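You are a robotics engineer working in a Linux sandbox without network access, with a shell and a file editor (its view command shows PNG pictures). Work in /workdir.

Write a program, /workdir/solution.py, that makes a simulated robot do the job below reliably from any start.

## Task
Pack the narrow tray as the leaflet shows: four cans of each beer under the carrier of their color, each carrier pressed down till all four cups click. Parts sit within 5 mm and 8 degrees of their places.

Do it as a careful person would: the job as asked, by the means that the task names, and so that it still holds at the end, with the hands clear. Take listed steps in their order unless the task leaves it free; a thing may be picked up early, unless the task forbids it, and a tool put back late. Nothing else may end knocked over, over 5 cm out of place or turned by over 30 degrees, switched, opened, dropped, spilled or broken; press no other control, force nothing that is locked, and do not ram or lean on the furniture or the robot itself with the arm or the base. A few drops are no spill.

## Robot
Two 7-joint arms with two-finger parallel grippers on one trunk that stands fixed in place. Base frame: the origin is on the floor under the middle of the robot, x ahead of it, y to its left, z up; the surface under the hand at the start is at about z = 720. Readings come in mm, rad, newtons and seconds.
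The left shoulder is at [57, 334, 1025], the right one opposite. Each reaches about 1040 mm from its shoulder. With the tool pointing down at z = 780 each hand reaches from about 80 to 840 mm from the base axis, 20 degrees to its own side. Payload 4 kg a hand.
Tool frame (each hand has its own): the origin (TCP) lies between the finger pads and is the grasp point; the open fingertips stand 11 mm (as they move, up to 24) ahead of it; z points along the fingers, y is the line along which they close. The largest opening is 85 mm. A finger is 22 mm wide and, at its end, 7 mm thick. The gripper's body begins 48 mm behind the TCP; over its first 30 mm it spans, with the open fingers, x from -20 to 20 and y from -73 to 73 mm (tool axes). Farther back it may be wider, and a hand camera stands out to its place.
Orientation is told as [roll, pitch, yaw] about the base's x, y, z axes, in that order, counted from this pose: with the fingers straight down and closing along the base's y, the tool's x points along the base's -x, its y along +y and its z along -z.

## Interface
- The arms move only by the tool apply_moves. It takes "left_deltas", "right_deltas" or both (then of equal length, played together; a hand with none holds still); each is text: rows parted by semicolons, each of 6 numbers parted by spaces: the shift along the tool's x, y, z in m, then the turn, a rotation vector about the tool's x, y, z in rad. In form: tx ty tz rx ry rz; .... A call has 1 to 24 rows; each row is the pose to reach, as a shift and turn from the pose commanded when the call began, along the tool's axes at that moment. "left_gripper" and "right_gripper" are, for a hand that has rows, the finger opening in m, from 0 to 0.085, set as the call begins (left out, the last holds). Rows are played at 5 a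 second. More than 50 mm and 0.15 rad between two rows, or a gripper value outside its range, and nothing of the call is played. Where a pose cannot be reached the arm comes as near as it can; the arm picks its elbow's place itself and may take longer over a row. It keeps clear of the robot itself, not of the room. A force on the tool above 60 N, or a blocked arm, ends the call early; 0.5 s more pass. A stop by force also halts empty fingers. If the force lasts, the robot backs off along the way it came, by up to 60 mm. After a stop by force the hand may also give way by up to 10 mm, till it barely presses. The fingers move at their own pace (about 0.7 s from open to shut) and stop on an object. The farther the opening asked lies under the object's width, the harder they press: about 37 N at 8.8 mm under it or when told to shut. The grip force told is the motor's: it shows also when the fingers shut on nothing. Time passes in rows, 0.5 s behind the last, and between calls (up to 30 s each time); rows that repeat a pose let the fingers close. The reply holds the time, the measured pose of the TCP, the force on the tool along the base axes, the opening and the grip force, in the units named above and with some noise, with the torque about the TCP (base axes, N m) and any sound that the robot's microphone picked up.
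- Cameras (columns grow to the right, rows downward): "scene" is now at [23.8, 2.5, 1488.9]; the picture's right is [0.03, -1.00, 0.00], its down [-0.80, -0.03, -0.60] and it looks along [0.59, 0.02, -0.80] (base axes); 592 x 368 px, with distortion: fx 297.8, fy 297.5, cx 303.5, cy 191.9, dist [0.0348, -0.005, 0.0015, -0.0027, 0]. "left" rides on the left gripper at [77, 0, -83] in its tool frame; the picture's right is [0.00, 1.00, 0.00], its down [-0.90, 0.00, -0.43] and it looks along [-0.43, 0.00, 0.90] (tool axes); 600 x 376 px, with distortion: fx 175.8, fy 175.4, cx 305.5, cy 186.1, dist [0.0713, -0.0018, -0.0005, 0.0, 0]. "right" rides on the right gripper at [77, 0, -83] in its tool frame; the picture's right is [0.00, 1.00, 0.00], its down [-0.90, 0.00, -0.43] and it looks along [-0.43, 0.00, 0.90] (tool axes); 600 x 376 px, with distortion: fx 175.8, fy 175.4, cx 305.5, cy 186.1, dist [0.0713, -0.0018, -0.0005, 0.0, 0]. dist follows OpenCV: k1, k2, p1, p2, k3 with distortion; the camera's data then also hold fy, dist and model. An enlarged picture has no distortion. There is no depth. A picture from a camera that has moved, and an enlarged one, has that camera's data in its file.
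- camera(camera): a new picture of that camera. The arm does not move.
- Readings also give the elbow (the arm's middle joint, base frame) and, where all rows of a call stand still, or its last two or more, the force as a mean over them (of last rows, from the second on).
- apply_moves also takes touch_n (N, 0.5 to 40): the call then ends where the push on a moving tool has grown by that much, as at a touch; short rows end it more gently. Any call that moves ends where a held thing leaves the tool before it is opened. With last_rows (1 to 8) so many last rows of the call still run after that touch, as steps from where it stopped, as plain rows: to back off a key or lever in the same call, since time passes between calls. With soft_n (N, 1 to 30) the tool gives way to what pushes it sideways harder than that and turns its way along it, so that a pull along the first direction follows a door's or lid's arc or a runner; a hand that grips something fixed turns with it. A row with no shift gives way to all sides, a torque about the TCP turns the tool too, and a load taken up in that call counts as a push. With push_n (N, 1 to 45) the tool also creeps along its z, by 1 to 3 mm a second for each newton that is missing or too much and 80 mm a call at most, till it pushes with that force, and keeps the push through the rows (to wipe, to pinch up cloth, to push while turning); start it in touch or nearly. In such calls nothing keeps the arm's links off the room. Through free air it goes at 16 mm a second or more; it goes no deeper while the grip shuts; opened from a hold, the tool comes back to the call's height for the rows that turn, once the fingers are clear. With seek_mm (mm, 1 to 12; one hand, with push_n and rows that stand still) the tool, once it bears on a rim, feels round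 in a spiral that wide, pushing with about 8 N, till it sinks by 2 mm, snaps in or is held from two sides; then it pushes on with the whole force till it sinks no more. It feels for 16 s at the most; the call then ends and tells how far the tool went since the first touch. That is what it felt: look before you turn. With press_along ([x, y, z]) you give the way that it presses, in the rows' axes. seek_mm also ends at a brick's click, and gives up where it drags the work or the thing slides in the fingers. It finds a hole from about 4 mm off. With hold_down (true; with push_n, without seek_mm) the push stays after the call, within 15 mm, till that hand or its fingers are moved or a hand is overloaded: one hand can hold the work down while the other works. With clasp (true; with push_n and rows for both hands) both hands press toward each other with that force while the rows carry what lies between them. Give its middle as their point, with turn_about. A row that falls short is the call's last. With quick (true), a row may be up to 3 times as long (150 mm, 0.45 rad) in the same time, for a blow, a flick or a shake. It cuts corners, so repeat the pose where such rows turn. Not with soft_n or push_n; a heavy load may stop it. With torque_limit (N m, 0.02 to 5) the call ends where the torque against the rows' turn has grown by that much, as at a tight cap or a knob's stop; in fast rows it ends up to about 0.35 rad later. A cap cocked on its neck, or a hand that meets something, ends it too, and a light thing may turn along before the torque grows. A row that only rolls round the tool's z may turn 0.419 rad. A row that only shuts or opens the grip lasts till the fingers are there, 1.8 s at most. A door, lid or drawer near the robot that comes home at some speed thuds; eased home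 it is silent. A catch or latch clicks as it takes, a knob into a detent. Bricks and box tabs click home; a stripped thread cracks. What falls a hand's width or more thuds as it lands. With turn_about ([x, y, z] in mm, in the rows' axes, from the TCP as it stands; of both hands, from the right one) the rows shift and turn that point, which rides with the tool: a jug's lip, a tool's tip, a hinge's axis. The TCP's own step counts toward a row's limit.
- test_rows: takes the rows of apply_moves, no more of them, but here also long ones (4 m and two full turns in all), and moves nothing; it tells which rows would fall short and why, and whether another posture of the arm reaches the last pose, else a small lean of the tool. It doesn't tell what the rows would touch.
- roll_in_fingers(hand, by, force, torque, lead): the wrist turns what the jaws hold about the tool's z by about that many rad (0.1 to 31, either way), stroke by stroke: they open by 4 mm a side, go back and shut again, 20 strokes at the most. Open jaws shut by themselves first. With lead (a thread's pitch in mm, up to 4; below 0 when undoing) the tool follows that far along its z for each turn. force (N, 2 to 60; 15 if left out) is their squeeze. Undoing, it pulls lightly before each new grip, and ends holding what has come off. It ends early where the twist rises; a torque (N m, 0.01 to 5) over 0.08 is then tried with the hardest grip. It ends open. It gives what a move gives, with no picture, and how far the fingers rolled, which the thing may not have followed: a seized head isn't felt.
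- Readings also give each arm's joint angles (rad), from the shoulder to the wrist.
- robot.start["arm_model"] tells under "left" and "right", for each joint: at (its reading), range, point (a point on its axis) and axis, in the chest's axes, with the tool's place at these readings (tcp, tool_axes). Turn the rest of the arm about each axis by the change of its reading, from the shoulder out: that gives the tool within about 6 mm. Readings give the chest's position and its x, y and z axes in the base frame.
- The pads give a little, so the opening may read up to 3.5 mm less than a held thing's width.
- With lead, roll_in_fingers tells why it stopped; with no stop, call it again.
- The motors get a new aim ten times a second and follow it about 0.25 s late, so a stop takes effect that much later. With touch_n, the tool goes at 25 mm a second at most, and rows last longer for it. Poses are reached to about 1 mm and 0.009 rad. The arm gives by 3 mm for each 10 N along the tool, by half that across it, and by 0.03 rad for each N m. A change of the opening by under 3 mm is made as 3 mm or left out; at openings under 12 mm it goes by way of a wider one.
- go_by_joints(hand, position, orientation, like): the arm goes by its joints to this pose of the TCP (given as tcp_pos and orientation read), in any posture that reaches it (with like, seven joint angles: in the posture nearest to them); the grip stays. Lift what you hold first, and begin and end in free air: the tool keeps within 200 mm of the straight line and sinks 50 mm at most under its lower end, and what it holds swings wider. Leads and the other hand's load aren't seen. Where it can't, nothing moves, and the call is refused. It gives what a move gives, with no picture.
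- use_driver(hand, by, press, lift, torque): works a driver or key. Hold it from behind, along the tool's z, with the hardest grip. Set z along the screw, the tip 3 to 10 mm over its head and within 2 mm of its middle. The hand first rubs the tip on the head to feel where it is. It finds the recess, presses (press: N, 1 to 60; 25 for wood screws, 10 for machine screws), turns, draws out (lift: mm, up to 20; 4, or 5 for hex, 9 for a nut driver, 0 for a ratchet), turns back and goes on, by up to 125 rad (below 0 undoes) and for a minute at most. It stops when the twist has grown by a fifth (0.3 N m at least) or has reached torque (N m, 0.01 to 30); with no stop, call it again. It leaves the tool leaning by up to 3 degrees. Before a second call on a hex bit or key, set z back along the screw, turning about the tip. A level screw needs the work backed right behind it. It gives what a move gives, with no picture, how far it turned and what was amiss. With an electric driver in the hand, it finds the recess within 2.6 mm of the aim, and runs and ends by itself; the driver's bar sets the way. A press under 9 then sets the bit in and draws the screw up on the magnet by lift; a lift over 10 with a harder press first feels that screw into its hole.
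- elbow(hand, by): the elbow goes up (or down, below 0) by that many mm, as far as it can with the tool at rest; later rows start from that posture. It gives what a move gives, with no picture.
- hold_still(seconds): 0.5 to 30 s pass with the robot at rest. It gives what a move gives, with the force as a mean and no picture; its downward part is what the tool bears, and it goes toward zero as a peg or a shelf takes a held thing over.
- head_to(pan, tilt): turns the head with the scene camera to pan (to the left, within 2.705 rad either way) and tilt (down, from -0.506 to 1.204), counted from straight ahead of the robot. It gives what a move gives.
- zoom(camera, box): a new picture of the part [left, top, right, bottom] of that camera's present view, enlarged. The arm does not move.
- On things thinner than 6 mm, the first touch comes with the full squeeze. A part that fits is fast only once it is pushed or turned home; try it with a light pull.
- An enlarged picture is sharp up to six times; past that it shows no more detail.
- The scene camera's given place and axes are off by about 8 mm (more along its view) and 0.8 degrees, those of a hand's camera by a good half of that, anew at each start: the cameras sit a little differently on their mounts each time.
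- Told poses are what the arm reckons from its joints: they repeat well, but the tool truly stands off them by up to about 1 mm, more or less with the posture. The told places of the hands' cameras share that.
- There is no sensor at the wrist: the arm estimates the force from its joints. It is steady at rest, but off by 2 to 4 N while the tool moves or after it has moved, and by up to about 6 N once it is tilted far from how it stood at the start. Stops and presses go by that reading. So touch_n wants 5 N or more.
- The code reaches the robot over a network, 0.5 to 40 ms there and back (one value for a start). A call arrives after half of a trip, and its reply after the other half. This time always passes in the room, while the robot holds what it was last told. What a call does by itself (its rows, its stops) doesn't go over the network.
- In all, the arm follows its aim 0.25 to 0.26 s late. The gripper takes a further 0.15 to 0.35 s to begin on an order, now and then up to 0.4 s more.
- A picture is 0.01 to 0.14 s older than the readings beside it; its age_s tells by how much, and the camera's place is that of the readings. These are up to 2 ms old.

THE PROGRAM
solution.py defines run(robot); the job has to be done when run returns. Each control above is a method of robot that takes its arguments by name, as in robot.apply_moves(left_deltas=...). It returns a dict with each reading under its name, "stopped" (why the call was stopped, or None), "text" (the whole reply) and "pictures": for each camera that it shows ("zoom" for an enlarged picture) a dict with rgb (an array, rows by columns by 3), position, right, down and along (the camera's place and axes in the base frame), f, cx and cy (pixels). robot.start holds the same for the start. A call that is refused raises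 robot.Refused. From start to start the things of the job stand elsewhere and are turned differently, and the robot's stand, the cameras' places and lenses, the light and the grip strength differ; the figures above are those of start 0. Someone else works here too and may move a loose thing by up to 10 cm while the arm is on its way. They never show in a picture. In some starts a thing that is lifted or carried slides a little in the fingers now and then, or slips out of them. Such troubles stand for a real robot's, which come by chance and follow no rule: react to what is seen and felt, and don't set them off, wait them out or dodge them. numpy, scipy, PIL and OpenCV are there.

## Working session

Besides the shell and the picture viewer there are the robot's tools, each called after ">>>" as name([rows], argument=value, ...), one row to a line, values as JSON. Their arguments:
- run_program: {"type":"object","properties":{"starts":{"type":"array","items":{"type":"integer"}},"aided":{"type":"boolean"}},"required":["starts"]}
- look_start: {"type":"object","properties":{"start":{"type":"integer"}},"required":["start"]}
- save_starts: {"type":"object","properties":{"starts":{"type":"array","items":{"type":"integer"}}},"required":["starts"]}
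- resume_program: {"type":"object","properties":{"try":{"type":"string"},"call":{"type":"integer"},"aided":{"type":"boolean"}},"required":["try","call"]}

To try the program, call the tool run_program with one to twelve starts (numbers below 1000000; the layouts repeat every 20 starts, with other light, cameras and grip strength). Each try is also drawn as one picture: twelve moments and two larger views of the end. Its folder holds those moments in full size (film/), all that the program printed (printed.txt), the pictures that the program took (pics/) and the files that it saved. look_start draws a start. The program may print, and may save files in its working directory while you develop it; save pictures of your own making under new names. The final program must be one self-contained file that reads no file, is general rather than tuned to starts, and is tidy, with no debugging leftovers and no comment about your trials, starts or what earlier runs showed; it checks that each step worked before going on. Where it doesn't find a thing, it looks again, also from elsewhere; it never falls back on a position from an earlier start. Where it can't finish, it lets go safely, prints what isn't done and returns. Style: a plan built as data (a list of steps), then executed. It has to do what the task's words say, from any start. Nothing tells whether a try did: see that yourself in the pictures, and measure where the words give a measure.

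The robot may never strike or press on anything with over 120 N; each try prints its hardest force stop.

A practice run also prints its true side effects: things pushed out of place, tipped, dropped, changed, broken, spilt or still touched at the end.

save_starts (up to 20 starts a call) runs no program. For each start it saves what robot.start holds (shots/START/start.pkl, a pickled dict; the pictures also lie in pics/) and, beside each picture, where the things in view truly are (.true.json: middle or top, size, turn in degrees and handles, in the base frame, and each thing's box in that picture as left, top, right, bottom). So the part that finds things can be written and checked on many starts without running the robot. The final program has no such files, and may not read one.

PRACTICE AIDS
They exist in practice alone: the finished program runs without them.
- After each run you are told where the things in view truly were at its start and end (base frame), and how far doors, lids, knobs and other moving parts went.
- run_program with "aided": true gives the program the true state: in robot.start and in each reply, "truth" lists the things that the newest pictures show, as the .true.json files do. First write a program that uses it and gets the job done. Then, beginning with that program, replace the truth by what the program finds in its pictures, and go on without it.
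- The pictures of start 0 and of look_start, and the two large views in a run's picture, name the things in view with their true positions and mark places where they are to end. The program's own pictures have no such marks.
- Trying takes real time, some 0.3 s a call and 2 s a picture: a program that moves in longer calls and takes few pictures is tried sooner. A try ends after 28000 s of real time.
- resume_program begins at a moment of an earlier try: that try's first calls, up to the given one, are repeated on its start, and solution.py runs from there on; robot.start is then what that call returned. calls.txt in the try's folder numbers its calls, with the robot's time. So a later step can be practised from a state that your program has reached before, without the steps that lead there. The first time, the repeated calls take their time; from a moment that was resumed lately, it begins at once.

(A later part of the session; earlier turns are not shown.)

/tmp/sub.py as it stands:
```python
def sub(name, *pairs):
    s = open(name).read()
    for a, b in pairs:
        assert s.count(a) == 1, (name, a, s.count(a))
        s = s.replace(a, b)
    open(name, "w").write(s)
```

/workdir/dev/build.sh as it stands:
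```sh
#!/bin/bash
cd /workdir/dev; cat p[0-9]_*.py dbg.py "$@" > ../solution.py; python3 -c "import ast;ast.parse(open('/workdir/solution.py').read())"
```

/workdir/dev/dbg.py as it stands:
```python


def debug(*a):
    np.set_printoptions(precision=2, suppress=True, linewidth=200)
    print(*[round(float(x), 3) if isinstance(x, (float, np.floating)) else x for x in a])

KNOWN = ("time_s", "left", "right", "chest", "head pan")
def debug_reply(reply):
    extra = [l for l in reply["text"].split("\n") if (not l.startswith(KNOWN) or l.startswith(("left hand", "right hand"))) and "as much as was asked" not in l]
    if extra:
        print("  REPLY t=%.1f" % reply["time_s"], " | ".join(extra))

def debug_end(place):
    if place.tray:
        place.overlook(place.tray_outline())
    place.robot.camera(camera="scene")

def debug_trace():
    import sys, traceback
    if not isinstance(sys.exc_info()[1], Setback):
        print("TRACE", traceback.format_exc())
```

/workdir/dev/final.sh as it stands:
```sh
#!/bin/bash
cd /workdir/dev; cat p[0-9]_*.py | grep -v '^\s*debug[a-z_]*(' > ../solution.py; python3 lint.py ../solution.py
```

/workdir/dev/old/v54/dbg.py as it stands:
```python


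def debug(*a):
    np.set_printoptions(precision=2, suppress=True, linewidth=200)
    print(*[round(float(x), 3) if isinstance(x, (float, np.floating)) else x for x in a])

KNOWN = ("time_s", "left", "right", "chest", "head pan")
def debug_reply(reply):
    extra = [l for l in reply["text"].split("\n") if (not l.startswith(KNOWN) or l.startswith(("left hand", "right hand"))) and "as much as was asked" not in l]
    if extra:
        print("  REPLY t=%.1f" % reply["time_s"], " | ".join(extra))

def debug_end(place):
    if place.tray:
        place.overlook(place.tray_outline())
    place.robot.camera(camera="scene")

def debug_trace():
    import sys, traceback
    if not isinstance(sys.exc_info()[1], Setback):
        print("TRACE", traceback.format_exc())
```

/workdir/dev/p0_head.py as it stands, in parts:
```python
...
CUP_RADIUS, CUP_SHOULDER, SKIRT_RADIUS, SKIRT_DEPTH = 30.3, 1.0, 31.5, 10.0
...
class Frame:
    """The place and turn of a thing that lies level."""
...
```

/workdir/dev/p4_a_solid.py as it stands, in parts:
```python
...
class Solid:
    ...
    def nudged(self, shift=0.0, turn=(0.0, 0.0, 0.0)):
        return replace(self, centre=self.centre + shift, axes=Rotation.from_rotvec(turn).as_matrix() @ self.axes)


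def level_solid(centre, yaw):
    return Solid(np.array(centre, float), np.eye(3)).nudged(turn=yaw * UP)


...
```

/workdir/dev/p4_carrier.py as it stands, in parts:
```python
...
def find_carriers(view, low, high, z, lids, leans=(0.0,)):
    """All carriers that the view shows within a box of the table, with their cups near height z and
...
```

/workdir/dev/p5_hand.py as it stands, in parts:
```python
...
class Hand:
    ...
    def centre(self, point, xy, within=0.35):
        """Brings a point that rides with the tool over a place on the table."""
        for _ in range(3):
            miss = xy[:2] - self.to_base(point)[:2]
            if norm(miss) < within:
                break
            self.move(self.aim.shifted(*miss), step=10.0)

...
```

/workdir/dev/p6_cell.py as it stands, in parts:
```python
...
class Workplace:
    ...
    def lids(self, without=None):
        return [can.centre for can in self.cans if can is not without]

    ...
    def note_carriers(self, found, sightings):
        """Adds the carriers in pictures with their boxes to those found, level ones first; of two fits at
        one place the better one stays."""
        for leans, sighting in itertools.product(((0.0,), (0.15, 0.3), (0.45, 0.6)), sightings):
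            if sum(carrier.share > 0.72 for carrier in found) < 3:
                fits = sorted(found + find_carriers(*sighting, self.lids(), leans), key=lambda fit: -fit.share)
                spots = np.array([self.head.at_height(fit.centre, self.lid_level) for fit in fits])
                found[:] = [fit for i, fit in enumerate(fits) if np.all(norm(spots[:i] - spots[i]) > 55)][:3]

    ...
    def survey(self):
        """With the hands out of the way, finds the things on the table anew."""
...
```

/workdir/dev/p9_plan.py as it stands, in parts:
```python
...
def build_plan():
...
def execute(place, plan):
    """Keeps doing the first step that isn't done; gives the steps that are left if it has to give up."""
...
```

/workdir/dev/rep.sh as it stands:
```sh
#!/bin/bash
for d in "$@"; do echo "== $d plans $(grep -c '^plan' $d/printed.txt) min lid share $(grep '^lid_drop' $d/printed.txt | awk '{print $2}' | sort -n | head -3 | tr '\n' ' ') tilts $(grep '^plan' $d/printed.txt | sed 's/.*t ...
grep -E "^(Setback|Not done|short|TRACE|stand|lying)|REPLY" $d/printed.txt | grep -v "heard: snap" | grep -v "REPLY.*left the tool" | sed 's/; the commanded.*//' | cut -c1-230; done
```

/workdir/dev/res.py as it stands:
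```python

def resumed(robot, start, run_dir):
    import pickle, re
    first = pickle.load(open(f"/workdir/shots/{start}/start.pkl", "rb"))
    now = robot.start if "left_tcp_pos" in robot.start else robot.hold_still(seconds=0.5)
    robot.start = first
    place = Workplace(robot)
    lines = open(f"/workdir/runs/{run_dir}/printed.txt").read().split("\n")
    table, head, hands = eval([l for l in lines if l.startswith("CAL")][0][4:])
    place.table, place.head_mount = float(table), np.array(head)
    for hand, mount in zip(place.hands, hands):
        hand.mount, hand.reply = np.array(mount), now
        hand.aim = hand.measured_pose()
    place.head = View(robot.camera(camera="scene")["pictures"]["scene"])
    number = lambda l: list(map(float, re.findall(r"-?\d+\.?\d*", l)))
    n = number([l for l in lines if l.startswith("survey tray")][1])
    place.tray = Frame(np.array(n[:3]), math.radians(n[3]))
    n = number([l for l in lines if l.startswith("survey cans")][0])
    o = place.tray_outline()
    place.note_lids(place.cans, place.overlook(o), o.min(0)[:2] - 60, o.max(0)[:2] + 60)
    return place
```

```bash
cd /workdir; dev/rep.sh runs/068_* | grep -v "^short" | cut -c1-260; grep -H "not in reach" runs/068_*/printed.txt | cut -c1-200
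```

```text
== runs/068_start100 plans 12 min lid share 0.667 0.695 0.712  tilts 0 8 8 0 0 0 0 0 -8 0 0 0 
== runs/068_start101 plans 12 min lid share 0.712 0.748 0.802  tilts 0 0 0 0 0 0 0 0 0 0 0 0 
Setback while trying to lay its carrier on the left four cans: the carrier isn't where it was
== runs/068_start102 plans 14 min lid share 0.581 0.678 0.714  tilts 8 0 -14 0 8 -8 0 8 8 0 -20 8 0 0 
Setback while trying to stand two cans of their beer in column 2 of the tray: the right hand was stopped: stopped in row 5 (right hand): the held thing left the tool
Setback while trying to stand two cans of their beer in column 3 of the tray: the left hand was stopped: stopped in row 5 (left hand): the held thing left the tool
== runs/068_start103 plans 12 min lid share 0.766 0.784 0.807  tilts 0 0 0 0 0 0 0 0 0 0 0 0 
== runs/068_start104 plans 12 min lid share 0.672 0.803 0.806  tilts 0 0 0 0 0 0 0 0 -20 8 0 0 
== runs/068_start105 plans 12 min lid share 0.685 0.694 0.721  tilts 0 0 0 0 0 0 0 0 -8 0 0 0 
== runs/068_start106 plans 12 min lid share 0.754 0.763 0.816  tilts 0 0 0 0 0 0 0 0 -8 0 0 0 
== runs/068_start107 plans 13 min lid share 0.807 0.807 0.807  tilts 0 0 0 0 0 0 0 0 -8 0 0 0 0 
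== runs/068_start110 plans 12 min lid share 0.739 0.746 0.766  tilts 0 0 0 0 0 0 0 0 -8 0 0 0 
== runs/068_start114 plans 15 min lid share 0.793 0.793 0.795  tilts 0 0 0 0 0 0 0 0 8 0 -8 -8 0 0 -8 
Setback while trying to stand two cans of their beer in column 5 of the tray: the right hand was stopped: stopped in row 5 (right hand): the held thing left the tool
Setback while trying to stand two cans of their beer in column 5 of the tray: the right hand was stopped: stopped in row 24 (right hand): the held thing left the tool
Setback while trying to stand two cans of their beer in column 6 of the tray: the right hand was stopped: stopped in row 5 (right hand): the held thing left the tool
runs/068_start102/printed.txt:not in reach left [13.22 43.22  0.  ]
runs/068_start114/printed.txt:not in reach right [ 60.02 -44.98   0.  ]
runs/068_start114/printed.txt:not in reach right [ -14.98 -134.98    0.  ]
```

```bash
cd /workdir; grep -n -B4 -A10 "^Setback" runs/068_start101/printed.txt | cut -c1-240; grep "survey carriers" runs/068_start101/printed.txt | head -3 | cut -c1-200; ls runs/068_start101/pics | wc -l; grep -n "^plan" runs/068_start107/printed.txt | cut -c1-160
```

```text
133- set True [-1.93  0.36  0.86] [ 1.32 -0.48] [ 0.6  0.  -0.7]
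134-survey carriers w 0.09 [306.3 175.4 748.8] yaw 0.1 lean 0.1 0.89 b -0.71 [ 307.9 -154.7  746. ] yaw 0.4 lean 1.1 0.79 o 1.33 [323.4  10.3 707.4] yaw -0.0 lean 6.2 0.73
135-survey full [494.12  33.74 778.74] -8.797 12 o[-0.4  0.4] o[0.7 0.7] o[ 1.1 -0.6] o[ 2.1 -0.4] b[ 0.7 -0.2] b[ 1.  -1.2] b[-0.3  0.5] b[1.2 0. ] w[-0.7  0.6] w[0.6 0.3] w[0.2 0.2] w[-1.1 -0.5]
136-lay left orange [323.41  10.32 707.36] [515.49 166.07 883.64] [-22.5  -30.55   5.82] t 450.8
137:Setback while trying to lay its carrier on the left four cans: the carrier isn't where it was
138-survey carriers w 0.09 [306.  175.1 749.9] yaw 0.1 lean 0.1 0.87 b -0.71 [ 307.9 -154.6  746.3] yaw 0.3 lean 0.9 0.81 o 1.30 [308.8  10.7 743.3] yaw 0.5 lean 0.9 0.73
139-survey full [494.12  33.73 778.74] -8.796 12 o[-0.4  0.4] o[0.7 0.7] o[ 1.1 -0.6] o[ 2.1 -0.4] b[ 0.7 -0.2] b[ 1.1 -1.2] b[-0.3  0.5] b[1.2 0. ] w[-0.7  0.6] w[0.6 0.3] w[0.2 0.2] w[-1.1 -0.5]
140-lay left orange [308.82  10.68 743.25] [515.49 166.06 883.64] [ 0.   -8.53  0.47] t 532.3
141- sighted [-3.96 -0.67  6.85] -0.305 0.285 0.825
142- held [ 0.04 -1.47 -0.05] -0.048 [ 0.39 -0.28] 0.779
143- laid True [-0.56 -0.89  0.42] [1.07 0.31]
144-survey carriers w 0.09 [306.  175.1 750. ] yaw 0.1 lean 0.0 0.88 o 0.78 [515.7 166.1 882.4] yaw -8.1 lean 0.1 0.85 b -0.71 [ 307.8 -154.5  746.8] yaw 0.3 lean 0.9 0.81
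145-survey full [494.15  33.74 778.74] -8.805 8 o[-0.4  0.4] o[0.7 0.7] o[ 1.1 -0.6] o[ 2.1 -0.4] b[ 0.7 -0.2] b[ 1.1 -1.2] b[-0.4  0.5] b[1.2 0. ] w[-0.7  0.6] w[0.6 0.3] w[0.2 0.2] w[-1.1 -0.5]
146-press left orange [0. 0.] t 558.1
147-  cup at [ 0.69 -0.54  1.62]
survey carriers w 0.10 [306.  175.  749.9] yaw -0.1 lean 0.2 0.89 b -0.71 [ 307.4 -154.6  747.1] yaw 0.4 lean 1.1 0.83 o 1.26 [309.   10.7 743. ] yaw 0.4 lean 1.1 0.71
survey carriers w 0.09 [306.3 175.4 748.8] yaw 0.1 lean 0.1 0.89 b -0.71 [ 307.9 -154.7  746. ] yaw 0.4 lean 1.1 0.79 o 1.33 [323.4  10.3 707.4] yaw -0.0 lean 6.2 0.73
survey carriers w 0.09 [306.  175.1 749.9] yaw 0.1 lean 0.1 0.87 b -0.71 [ 307.9 -154.6  746.3] yaw 0.3 lean 0.9 0.81 o 1.30 [308.8  10.7 743.3] yaw 0.5 lean 0.9 0.73
310
28:plan left white [536.09 342.39] [629.58 350.03] cost 10.2 yaws 11 11 tilt 0 rise 73 [ 0.  0. 18.] t 26.7
36:plan left orange [536.98 469.74] [497.27 219.4 ] cost 2.0 yaws 26 -4 tilt 0 rise 73 [ 0.  0. 18.] t 104.7
45:plan left orange [424.4  329.32] [430.4  215.14] cost 1.1 yaws 11 -4 tilt 0 rise 73 [ 0.  0. 18.] t 139.0
54:plan right orange [ 335.19 -230.94] [434.66 148.28] cost 5.8 yaws 11 56 tilt 0 rise 73 [ 0.  0. 18.] t 45.0
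64:plan right orange [ 425.37 -367.62] [501.52 152.53] cost 3.8 yaws -19 -41 tilt 0 rise 73 [ 0.  0. 18.] t 215.9
73:plan left blue [324.66 351.88] [438.91  81.42] cost 6.6 yaws 19 56 tilt 0 rise 73 [ 0.  0. 18.] t 173.9
82:plan left blue [437.39 448.39] [505.78  85.67] cost 3.2 yaws 26 49 tilt 0 rise 73 [ 0.  0. 18.] t 299.4
91:plan right blue [ 523.04 -226.41] [443.16  14.55] cost 6.0 yaws 4 -49 tilt 0 rise 73 [ 0.  0. 18.] t 260.1
100:plan right blue [ 289.61 -359.97] [510.03  18.8 ] cost 4.5 yaws -19 -41 tilt -8 rise 73 [-3.77  1.29 18.  ] t 376.0
109:plan left white [628.79 350.49] [514.28 -48.06] cost 8.2 yaws 11 -49 tilt 0 rise 73 [ 0.  0. 18.] t 335.9
119:plan left white [274.15 476.05] [447.42 -52.31] cost 5.5 yaws 41 49 tilt 0 rise 73 [ 0.  0. 18.] t 462.6
128:plan right white [ 424.19 -232.39] [ 451.67 -119.18] cost 3.6 yaws 4 -49 tilt 0 rise 73 [ 0.  0. 18.] t 414.0
137:plan right white [ 570.3  -343.58] [ 518.54 -114.92] cost 2.6 yaws -11 -41 tilt 0 rise 73 [ 0.  0. 18.] t 539.6
```

View /workdir/runs/068_start101/film.png

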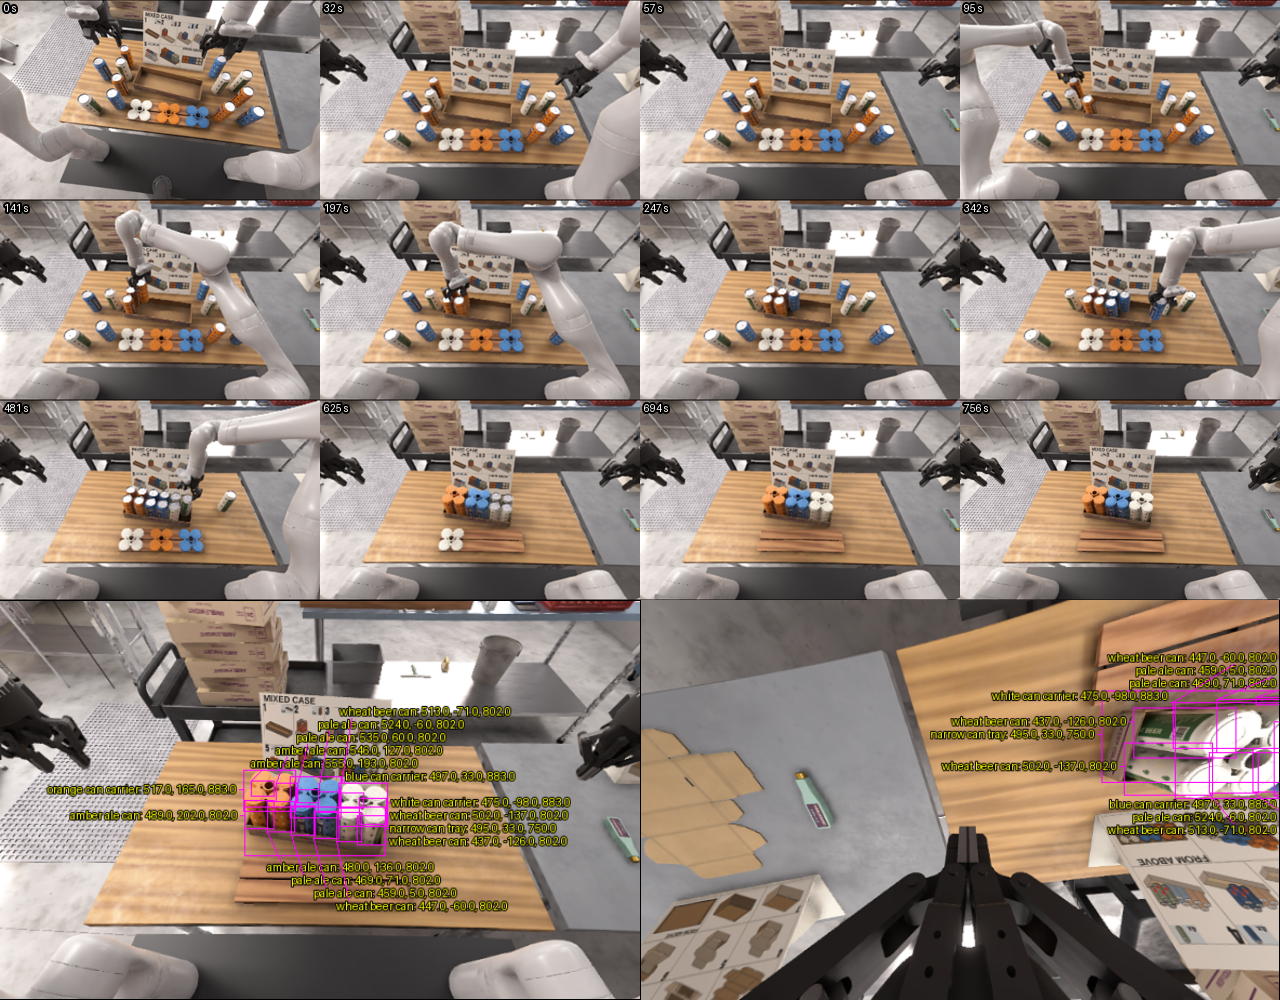

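```bash
cd /workdir/dev; cat p4_carrier.py p4_a_solid.py; grep -n "RACK_\|RING_HEIGHT\|SKIRT" p0_head.py; grep -h "^survey carriers" ../runs/05[5-7]_*/printed.txt ../runs/068_*/printed.txt | grep -o "[a-z] -\?[0-9.]* \[[^]]*\] yaw [-0-9.]* lean [0-9.]* [0-9.]*" | sed 's/[][]/ /g' | awk '{z=$5; if (z<800) print $1, z, $9, $10}' | sort -k2 -n | (head -12; echo ...; tail -5)
```

```text
# ---------------------------------------------------------------- carriers

def carrier_outline(eye):
    """The outline of the four cups, the bore of the grip ring and, from close by, the shaded side of
    the disc on each cup. A carrier's centre lies in the plane of its cups' tops."""
    ways = lifted(unit(np.linspace(0, 2 * math.pi, 72, endpoint=False)), 0.0)
    for corner in lifted(CORNERS, 0.0):
        normals = ways[ways @ corner / norm(corner) > -0.35]
        slope = ((eye - corner - normals * CUP_RADIUS) * normals).sum(1, keepdims=True) / max(eye[2], 1.0)
        skirt = SKIRT_RADIUS + SKIRT_DEPTH * slope > CUP_RADIUS + CUP_SHOULDER * slope
        outmost = np.where(skirt, normals * SKIRT_RADIUS - SKIRT_DEPTH * UP, normals * CUP_RADIUS - CUP_SHOULDER * UP)
        yield corner + outmost, np.cross(UP, normals), np.zeros(len(normals))
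        facing = ways[(ways @ (eye - corner) > 0.3 * eye[2]) & (norm(eye) < 300)]
        yield corner + facing * DISC_RADIUS, np.cross(UP, facing), np.ones(len(facing))
    yield ways * RING_BORE + RING_HEIGHT * UP, np.cross(UP, ways), 1.0 * (ways @ eye < 0)


def fit_carrier(view, guess, lids, search):
    """The carrier near `guess`, or None; cups of unlike colours belong to two carriers."""
    carrier = fit_solid(view, guess, carrier_outline, lids, search)
    if carrier.share < 0.58 or carrier.lean > 0.9:
        return None
    tops = carrier.to_base(lifted(CORNERS[:, None] * np.array([[0.8], [1.0], [1.3]]), 0.0))
    warmths = np.array([np.median(warmth(view.colours(cup))) for cup in tops if view.sees(cup, lids).sum() > 1])
    tones = warmths.clip(-0.4, 0.5)
    if not len(tones) or np.mean(np.abs(tones - np.median(tones)) < 0.15) < 0.7:
        return None
    return replace(carrier, warmth=np.median(warmths))


def find_carriers(view, low, high, z, lids, leans=(0.0,)):
    """All carriers that the view shows within a box of the table, with their cups near height z and
    leaning by about one of the angles."""
    step = 1.5
    grid = level_grid(low, high, step, z)
    valid = view.sees(grid.reshape(-1, 3), lids).reshape(grid.shape[:2]).astype(np.float32)
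    votes = circle_votes(view.colours(grid), valid, step, (27.0, 32.0))
    votes = ndimage.gaussian_filter(ndimage.maximum_filter(votes, 3), 1.0)
    middle, padded = lifted((np.array(low) + high) / 2, z), np.pad(votes, 60)
    poses = [level_solid(middle, yaw).nudged(turn=lifted(lean * unit(way), 0.0))
             for lean in leans for way in np.arange(8 if lean else 1) * math.pi / 4
             for yaw in np.radians(np.arange(-45, 45, 4.5))]
    best, which = np.zeros(votes.shape), np.zeros(votes.shape, int)
    for index, pose in enumerate(poses):
        cells = np.rint((view.at_height(pose.to_base(lifted(CORNERS, 0.0)), z) - middle)[:, :2] / step).astype(int) + 60
        score = np.mean([padded[i:i + votes.shape[0], j:j + votes.shape[1]] for i, j in cells], 0)
        best, which = np.maximum(best, score), np.where(score > best, index, which)
    guesses = [replace(poses[which[at]], centre=grid[at]) for at in peaks(best, 21, 0.13, 10)]
    return [carrier for guess in guesses if (carrier := fit_carrier(view, guess, lids, 6.0))]

# ---------------------------------------------------------------- things that may lean

@dataclass
class Solid:
    """A carrier or a can in any pose; the last of the `axes` points to its top."""
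    centre: np.ndarray
    axes: np.ndarray
    share: float = 0.0
    warmth: float = 0.0
    colour: str = ""

    @property
    def yaw(self):
        return bearing(self.axes[:2, 0] + [self.axes[1, 1], -self.axes[0, 1]])

    @property
    def lean(self):
        return math.acos(np.clip(self.axes[2, 2], -1, 1))

    def to_base(self, points):
        return self.centre + points @ self.axes.T

    def to_own(self, points):
        return (points - self.centre) @ self.axes

    def nudged(self, shift=0.0, turn=(0.0, 0.0, 0.0)):
        return replace(self, centre=self.centre + shift, axes=Rotation.from_rotvec(turn).as_matrix() @ self.axes)


def level_solid(centre, yaw):
    return Solid(np.array(centre, float), np.eye(3)).nudged(turn=yaw * UP)


def solid_edges(view, solid, outline, lids):
    """The edges that `outline` gives for the camera's place, as points, tangents and signs in the solid's
    own axes. The parameters are shifts along x, y and the line of sight, and three turns."""
    own, tangents, signs = (np.concatenate(part) for part in zip(*outline(solid.to_own(view.place))))
    points = solid.to_base(own)
    rays = points - view.place

    def apparent(motion):
        return motion[..., :2] - motion[..., 2:] * rays[:, :2] / rays[:, 2:]

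    normals = turned(apparent(tangents @ solid.axes.T), -math.pi / 2)
    normals /= norm(normals)[:, None] + 1e-9
    motions = [*np.eye(3)[:2], (view.place - solid.centre) / 70]
    motions += [np.cross(axis, points - solid.centre) / 50 for axis in np.eye(3)]
    design = np.stack([(apparent(motion) * normals).sum(1) for motion in motions], 1)
    return Edges(points, normals, signs, design, view.sees(points, lids))


def fit_solid(view, solid, outline, lids, search):
    """Lays a solid's outline on the picture's edges; its `share` tells how much of it is there."""
    blur, step = max(0.6, 0.9 * view.grain(solid.centre)), max(1.0, search / 5)
    coarse = trial_grid((search, step), (search, step), (3, 1.5), (0, 1), (0, 1), (search, step))
    for trials in (coarse, *[trial_grid(*[(size, size)] * 6) for size in (2.0, 1.5, 1.0)], np.zeros((1, 6))):
        edges = solid_edges(view, solid, outline, lids)
        change, found = match_edges(view, edges, trials, blur, 0.015)
        solid = solid.nudged([*change[:2], 0] + (view.place - solid.centre) * change[2] / 70, change[3:] / 50)
        solid.share = found.sum() / max(edges.visible.sum(), 80)
        if solid.share < 0.25:
            break
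    return solid


def best_fit(fits):
    """The best of the fits that aren't None; a good one ends the search."""
    best = None
    for fit in filter(None, fits):
        best = fit if not best or fit.share > best.share else best
        if best.share > 0.75:
            break
    return best
25:CUP_RADIUS, CUP_SHOULDER, SKIRT_RADIUS, SKIRT_DEPTH = 30.3, 1.0, 31.5, 10.0
26:DISC_RADIUS, RING_BORE, RING_RADIUS, RING_HEIGHT = 24.0, 13.4, 17.8, 12.1
28:RACK_SIZE, RACK_CUP_HEIGHT = np.array([66.0, 242.0]), 31.0
o 707.4 6.2 0.73
o 722.4 3.8 0.65
o 741.3 1.0 0.68
o 743. 1.1 0.71
o 743.3 0.9 0.73
o 744.2 0.9 0.69
o 744.3 0.9 0.72
o 744.9 1.2 0.71
o 745. 0.9 0.76
o 745.1 0.7 0.72
o 745.2 0.9 0.71
o 745.5 0.5 0.79
...
```

```bash
cd /workdir/dev; grep -H "722.4\]" ../runs/05[5-7]_*/printed.txt ../runs/068_*/printed.txt | grep "survey carriers" | cut -c1-240; cat > /tmp/ed.py <<'E'
exec(open('/tmp/sub.py').read())
sub('p6_cell.py',
('''        """Adds the carriers in pictures with their boxes to those found, level ones first; of two fits at
        one place the better one stays."""''','''        """Adds the carriers in pictures with their boxes to those found, level ones first; of two fits at
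        one place the better one stays, and none that would be sunk into the table."""'''),
('''                fits = sorted(found + find_carriers(*sighting, self.lids(), leans), key=lambda fit: -fit.share)
''','''                fits = sorted(found + find_carriers(*sighting, self.lids(), leans), key=lambda fit: -fit.share)
                fits = [fit for fit in fits if fit.centre[2] > self.table + SKIRT_DEPTH - 4]
'''))
E
python3 /tmp/ed.py; sed -n '/def note_carriers/,/def read_leaflet/p' p6_cell.py | head -16; grep -n "lay left orange" -B3 ../runs/068_start101/printed.txt | head -3 | cut -c1-100; awk '$2>=505 && $2<=535' ../runs/068_start101/calls.txt | tr '\n' ';'
```

```text
../runs/057_start33/printed.txt:survey carriers b -0.99 [ 305.6 -153.9  750.2] yaw 0.3 lean 0.7 0.87 w -0.15 [304.5 175.2 751.8] yaw -0.0 lean 0.4 0.85 o 0.97 [316.8  11.3 722.4] yaw 0.1 lean 3.8 0.65
    def note_carriers(self, found, sightings):
        """Adds the carriers in pictures with their boxes to those found, level ones first; of two fits at
        one place the better one stays, and none that would be sunk into the table."""
        for leans, sighting in itertools.product(((0.0,), (0.15, 0.3), (0.45, 0.6)), sightings):
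            if sum(carrier.share > 0.72 for carrier in found) < 3:
                fits = sorted(found + find_carriers(*sighting, self.lids(), leans), key=lambda fit: -fit.share)
                fits = [fit for fit in fits if fit.centre[2] > self.table + SKIRT_DEPTH - 4]
                spots = np.array([self.head.at_height(fit.centre, self.lid_level) for fit in fits])
                found[:] = [fit for i, fit in enumerate(fits) if np.all(norm(spots[:i] - spots[i]) > 55)][:3]

    def survey_carriers(self):
        """Finds the carriers in front of the tray and on top of the cans, if need be from the hands."""
        found, middle = [], self.tray.centre[:2]
        boxes = [(middle - (350, 400), middle + (-20, 400), self.table + RACK_CUP_HEIGHT)]
        if self.rack:
            boxes += [(middle - (180, 310), middle + (180, 310), self.lid_level + TRAY_FLOOR + CUP_OVER_LID)]
133- set True [-1.93  0.36  0.86] [ 1.32 -0.48] [ 0.6  0.  -0.7]
134-survey carriers w 0.09 [306.3 175.4 748.8] yaw 0.1 lean 0.1 0.89 b -0.71 [ 307.9 -154.7  746. ] 
135-survey full [494.12  33.74 778.74] -8.797 12 o[-0.4  0.4] o[0.7 0.7] o[ 1.1 -0.6] o[ 2.1 -0.4] b
427 505.5 s apply_moves;428 506.4 s apply_moves;429 507.3 s apply_moves;430 508.1 s apply_moves;431 511.7 s apply_moves;432 513.4 s apply_moves;433 515.3 s apply_moves;434 517.0 s apply_moves;435 518.0 s apply_moves;436 518.0 s test_rows;437 520.5 s apply_moves;438 520.5 s zoom;439 520.5 s zoom;440 522.5 s zoom;441 522.9 s test_rows;442 527.2 s apply_moves;443 527.2 s zoom;444 529.3 s apply_moves;445 529.3 s test_rows;446 532.3 s apply_moves;447 532.3 s zoom;448 532.4 s zoom;449 533.0 s zoom;450 533.4 s test_rows;
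```

>>> save_starts(starts=[101])

```text
shots/101: start.pkl, 
```

```bash
cd /workdir/dev; L=$(grep LEAFLET ../runs/068_start101/printed.txt); echo $L; python3 - <<'E'
import re
l=[x for x in open('/workdir/runs/068_start101/printed.txt') if x.startswith('LEAFLET')][0]
n=[float(x) for x in re.findall(r'-?\d+\.?\d*',l)]
open('e24.py','w').write(f'''

def run(robot):
    global find_carriers
    place = resumed(robot, 101, "068_start101")
    place.calibrated = True
    place.beers = ["orange", "blue", "white"]
    place.leaflet = level_solid({n[:3]}, math.radians({n[3]}))
    place.rack = Frame(np.array([305.0, 10.0, 751.0]), 0.0)
    real = find_carriers
    def spoiled(view, *a):
        return [f.nudged((f.centre - view.place) * 0.055) if view.place[2] > 1400 and f.warmth > 0.5 and f.centre[2] < 800 else f for f in real(view, *a)]
    find_carriers = spoiled
    place.survey()
    print(execute(place, build_plan()[:12]))
''')
E
./build.sh res.py e24.py
```

```text
LEAFLET [662.2 22.31 722.54] -3.526 0.856 ['orange', 'blue', 'white']
```

>>> resume_program(try="068_start101", call=437)

```text
start 101: the program crashed; ended at 545 s after 17 calls; force stops 0; side effects: none; picture: runs/070_start101/film.png
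truly, at the start (base frame, mm): 
truly, at the end (base frame, mm): narrow can tray middle [494.0, 33.0, 750.0], turned 81.0 degrees; orange can carrier middle [305.0, 10.0, 751.0], turned -90.0 degrees; blue can carrier middle [305.0, -155.0, 751.0], turned -90.0 degrees; white can carrier middle [305.0, 175.0, 751.0], turned -90.0 degrees; amber ale can middle [486.0, 205.0, 802.0], turned -18.0 degrees; amber ale can middle [553.0, 194.0, 802.0], turned -102.0 degrees; amber ale can middle [477.0, 137.0, 802.0], turned 13.0 degrees; amber ale can middle [544.0, 127.0, 802.0], turned 35.0 degrees; pale ale can middle [466.0, 72.0, 802.0], turned 65.0 degrees; pale ale can middle [532.0, 60.0, 802.0], turned 1.0 degrees; pale ale can middle [522.0, -5.0, 802.0], turned -165.0 degrees; pale ale can middle [455.0, 6.0, 802.0], turned 40.0 degrees; wheat beer can middle [444.0, -60.0, 802.0], turned -172.0 degrees; wheat beer can middle [511.0, -71.0, 802.0], turned -167.0 degrees; wheat beer can middle [499.0, -138.0, 802.0], turned -125.0 degrees; wheat beer can middle [435.0, -127.0, 802.0], turned 146.0 degrees
survey tray [501.73  32.98 778.74] -8.43 0.279
survey tray [300.23 -23.53 778.74] 0.077 0.235
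survey tray [300.21 -23.45 778.74] 0.076 0.304
survey tray [722.54 137.   778.74] -3.308 0.109
survey tray [694.74 -75.13 778.74] -4.296 0.082
Traceback (most recent call last):
  File "solution.py", line 2197, in run
    place.survey()
    ~~~~~~~~~~~~^^
  File "solution.py", line 1327, in survey
    self.survey_cans()
    ~~~~~~~~~~~~~~~~^^
  File "solution.py", line 1248, in survey_cans
    found, views = self.survey_tray(), self.can_views()
                   ~~~~~~~~~~~~~~~~^^
  File "solution.py", line 1229, in survey_tray
    raise Setback("the tray isn't seen")
<run_path>.Setback: the tray isn't seen
```

```bash
cd /workdir/dev; sed -i 's/^    real = find_carriers/    place.tray = Frame(np.array([494.12, 33.74, 778.74]), math.radians(-8.797))\n    place.cans = name_colours(place.cans, 4)\n    debug(len(place.cans), len(place.packed()))\n    real = find_carriers/' e24.py; cat e24.py; ./build.sh res.py e24.py
```

```text
def run(robot):
    global find_carriers
    place = resumed(robot, 101, "068_start101")
    place.calibrated = True
    place.beers = ["orange", "blue", "white"]
    place.leaflet = level_solid([662.2, 22.31, 722.54], math.radians(-3.526))
    place.rack = Frame(np.array([305.0, 10.0, 751.0]), 0.0)
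    place.tray = Frame(np.array([494.12, 33.74, 778.74]), math.radians(-8.797))
    place.cans = name_colours(place.cans, 4)
    debug(len(place.cans), len(place.packed()))
    real = find_carriers
    def spoiled(view, *a):
        return [f.nudged((f.centre - view.place) * 0.055) if view.place[2] > 1400 and f.warmth > 0.5 and f.centre[2] < 800 else f for f in real(view, *a)]
    find_carriers = spoiled
    place.survey()
    print(execute(place, build_plan()[:12]))
```

>>> resume_program(try="068_start101", call=437)

```text
start 101: the program ran to its end; ended at 559 s after 29 calls; force stops 0; side effects: none; picture: runs/071_start101/film.png
truly, at the start (base frame, mm): 
truly, at the end (base frame, mm): narrow can tray middle [494.0, 33.0, 750.0], turned 81.0 degrees; orange can carrier middle [515.0, 166.0, 885.0], turned -98.0 degrees; blue can carrier middle [305.0, -155.0, 751.0], turned -90.0 degrees; white can carrier middle [305.0, 175.0, 751.0], turned -90.0 degrees; amber ale can middle [487.0, 204.0, 802.0], turned -18.0 degrees; amber ale can middle [553.0, 194.0, 802.0], turned -102.0 degrees; amber ale can middle [477.0, 137.0, 802.0], turned 13.0 degrees; amber ale can middle [543.0, 128.0, 802.0], turned 34.0 degrees; pale ale can middle [466.0, 72.0, 802.0], turned 65.0 degrees; pale ale can middle [532.0, 60.0, 802.0], turned 1.0 degrees; pale ale can middle [522.0, -5.0, 802.0], turned -165.0 degrees; pale ale can middle [455.0, 6.0, 802.0], turned 40.0 degrees; wheat beer can middle [444.0, -60.0, 802.0], turned -172.0 degrees; wheat beer can middle [511.0, -71.0, 802.0], turned -167.0 degrees; wheat beer can middle [499.0, -138.0, 802.0], turned -125.0 degrees; wheat beer can middle [435.0, -127.0, 802.0], turned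 146.0 degrees
12 12
survey carriers o 1.46 [304.5   9.4 745.8] yaw -0.1 lean 0.9 0.96 w 0.08 [305.9 175.2 750.1] yaw 0.1 lean 0.1 0.88 b -0.76 [ 305.3 -156.3  748. ] yaw 0.1 lean 0.5 0.86
survey full [494.23  33.69 778.74] -8.792 12 o[-0.5  0.4] o[0.6 0.8] o[ 1.  -0.6] o[ 2.  -0.3] b[ 0.6 -0.2] b[ 1.  -1.2] b[-0.5  0.6] b[1.1 0. ] w[-0.8  0.7] w[0.5 0.3] w[0.1 0.2] w[-1.2 -0.5]
lay left orange [304.47   9.39 745.83] [515.5  166.07 883.64] [ 0.   -8.01  0.46] t 531.9
 sighted [0.66 0.51 4.02] 0.217 0.389 0.839
 held [ 0.04 -0.25 -0.56] 0.015 [ 0.35 -0.03] 0.754
 laid True [-0.38 -0.76  0.05] [0. 0.]
survey carriers w 0.08 [306.  175.2 750.1] yaw 0.1 lean 0.1 0.88 o 0.74 [515.7 166.  882.6] yaw -8.2 lean 0.1 0.87 b -0.71 [ 307.9 -154.5  746.3] yaw 0.3 lean 0.9 0.81
survey full [494.26  33.7  778.74] -8.799 8 o[-0.5  0.4] o[0.6 0.8] o[ 1.  -0.6] o[ 2.  -0.3] b[ 0.6 -0.2] b[ 1.  -1.2] b[-0.5  0.6] b[1.1 0. ] w[-0.8  0.7] w[0.5 0.3] w[0.1 0.2] w[-1.2 -0.5]
[]
```

```bash
cd /workdir/dev; mkdir -p old/v55; cp p*.py dbg.py old/v55/; ./final.sh; cd ..; wc -l solution.py; grep -n "debug\|open(\|pickle\|truth\|/workdir" solution.py; grep -n "#" solution.py | grep -v "# ------" | cut -c1-170; awk 'length>120' solution.py | wc -l; md5sum solution.py
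```

```text
2103 lines; debug mentions 0
2102 solution.py
18:BEERS = ("blue", "white", "orange")        # from the coldest colour to the warmest
22:TRAY_INSIDE = np.array([68.5, 202.4])      # half sizes, across and along
27:CUP_OVER_LID, CLICK_TRAVEL = 4.6, 1.4      # a cup's top over its can's lid, and how far it sinks
505:LEAFLET_SLOPE = np.array([160.0, 0.0, 256.0])      # from the middle of its front edge to that of its top
1846:PRESSES = (28.0, 1.6), (40.0, 1.6), (40.0, 3.2)    # force and mm a row; a faster push ends harder
0
848c8a173ee7dd225ee7321523b026a5  solution.py
```

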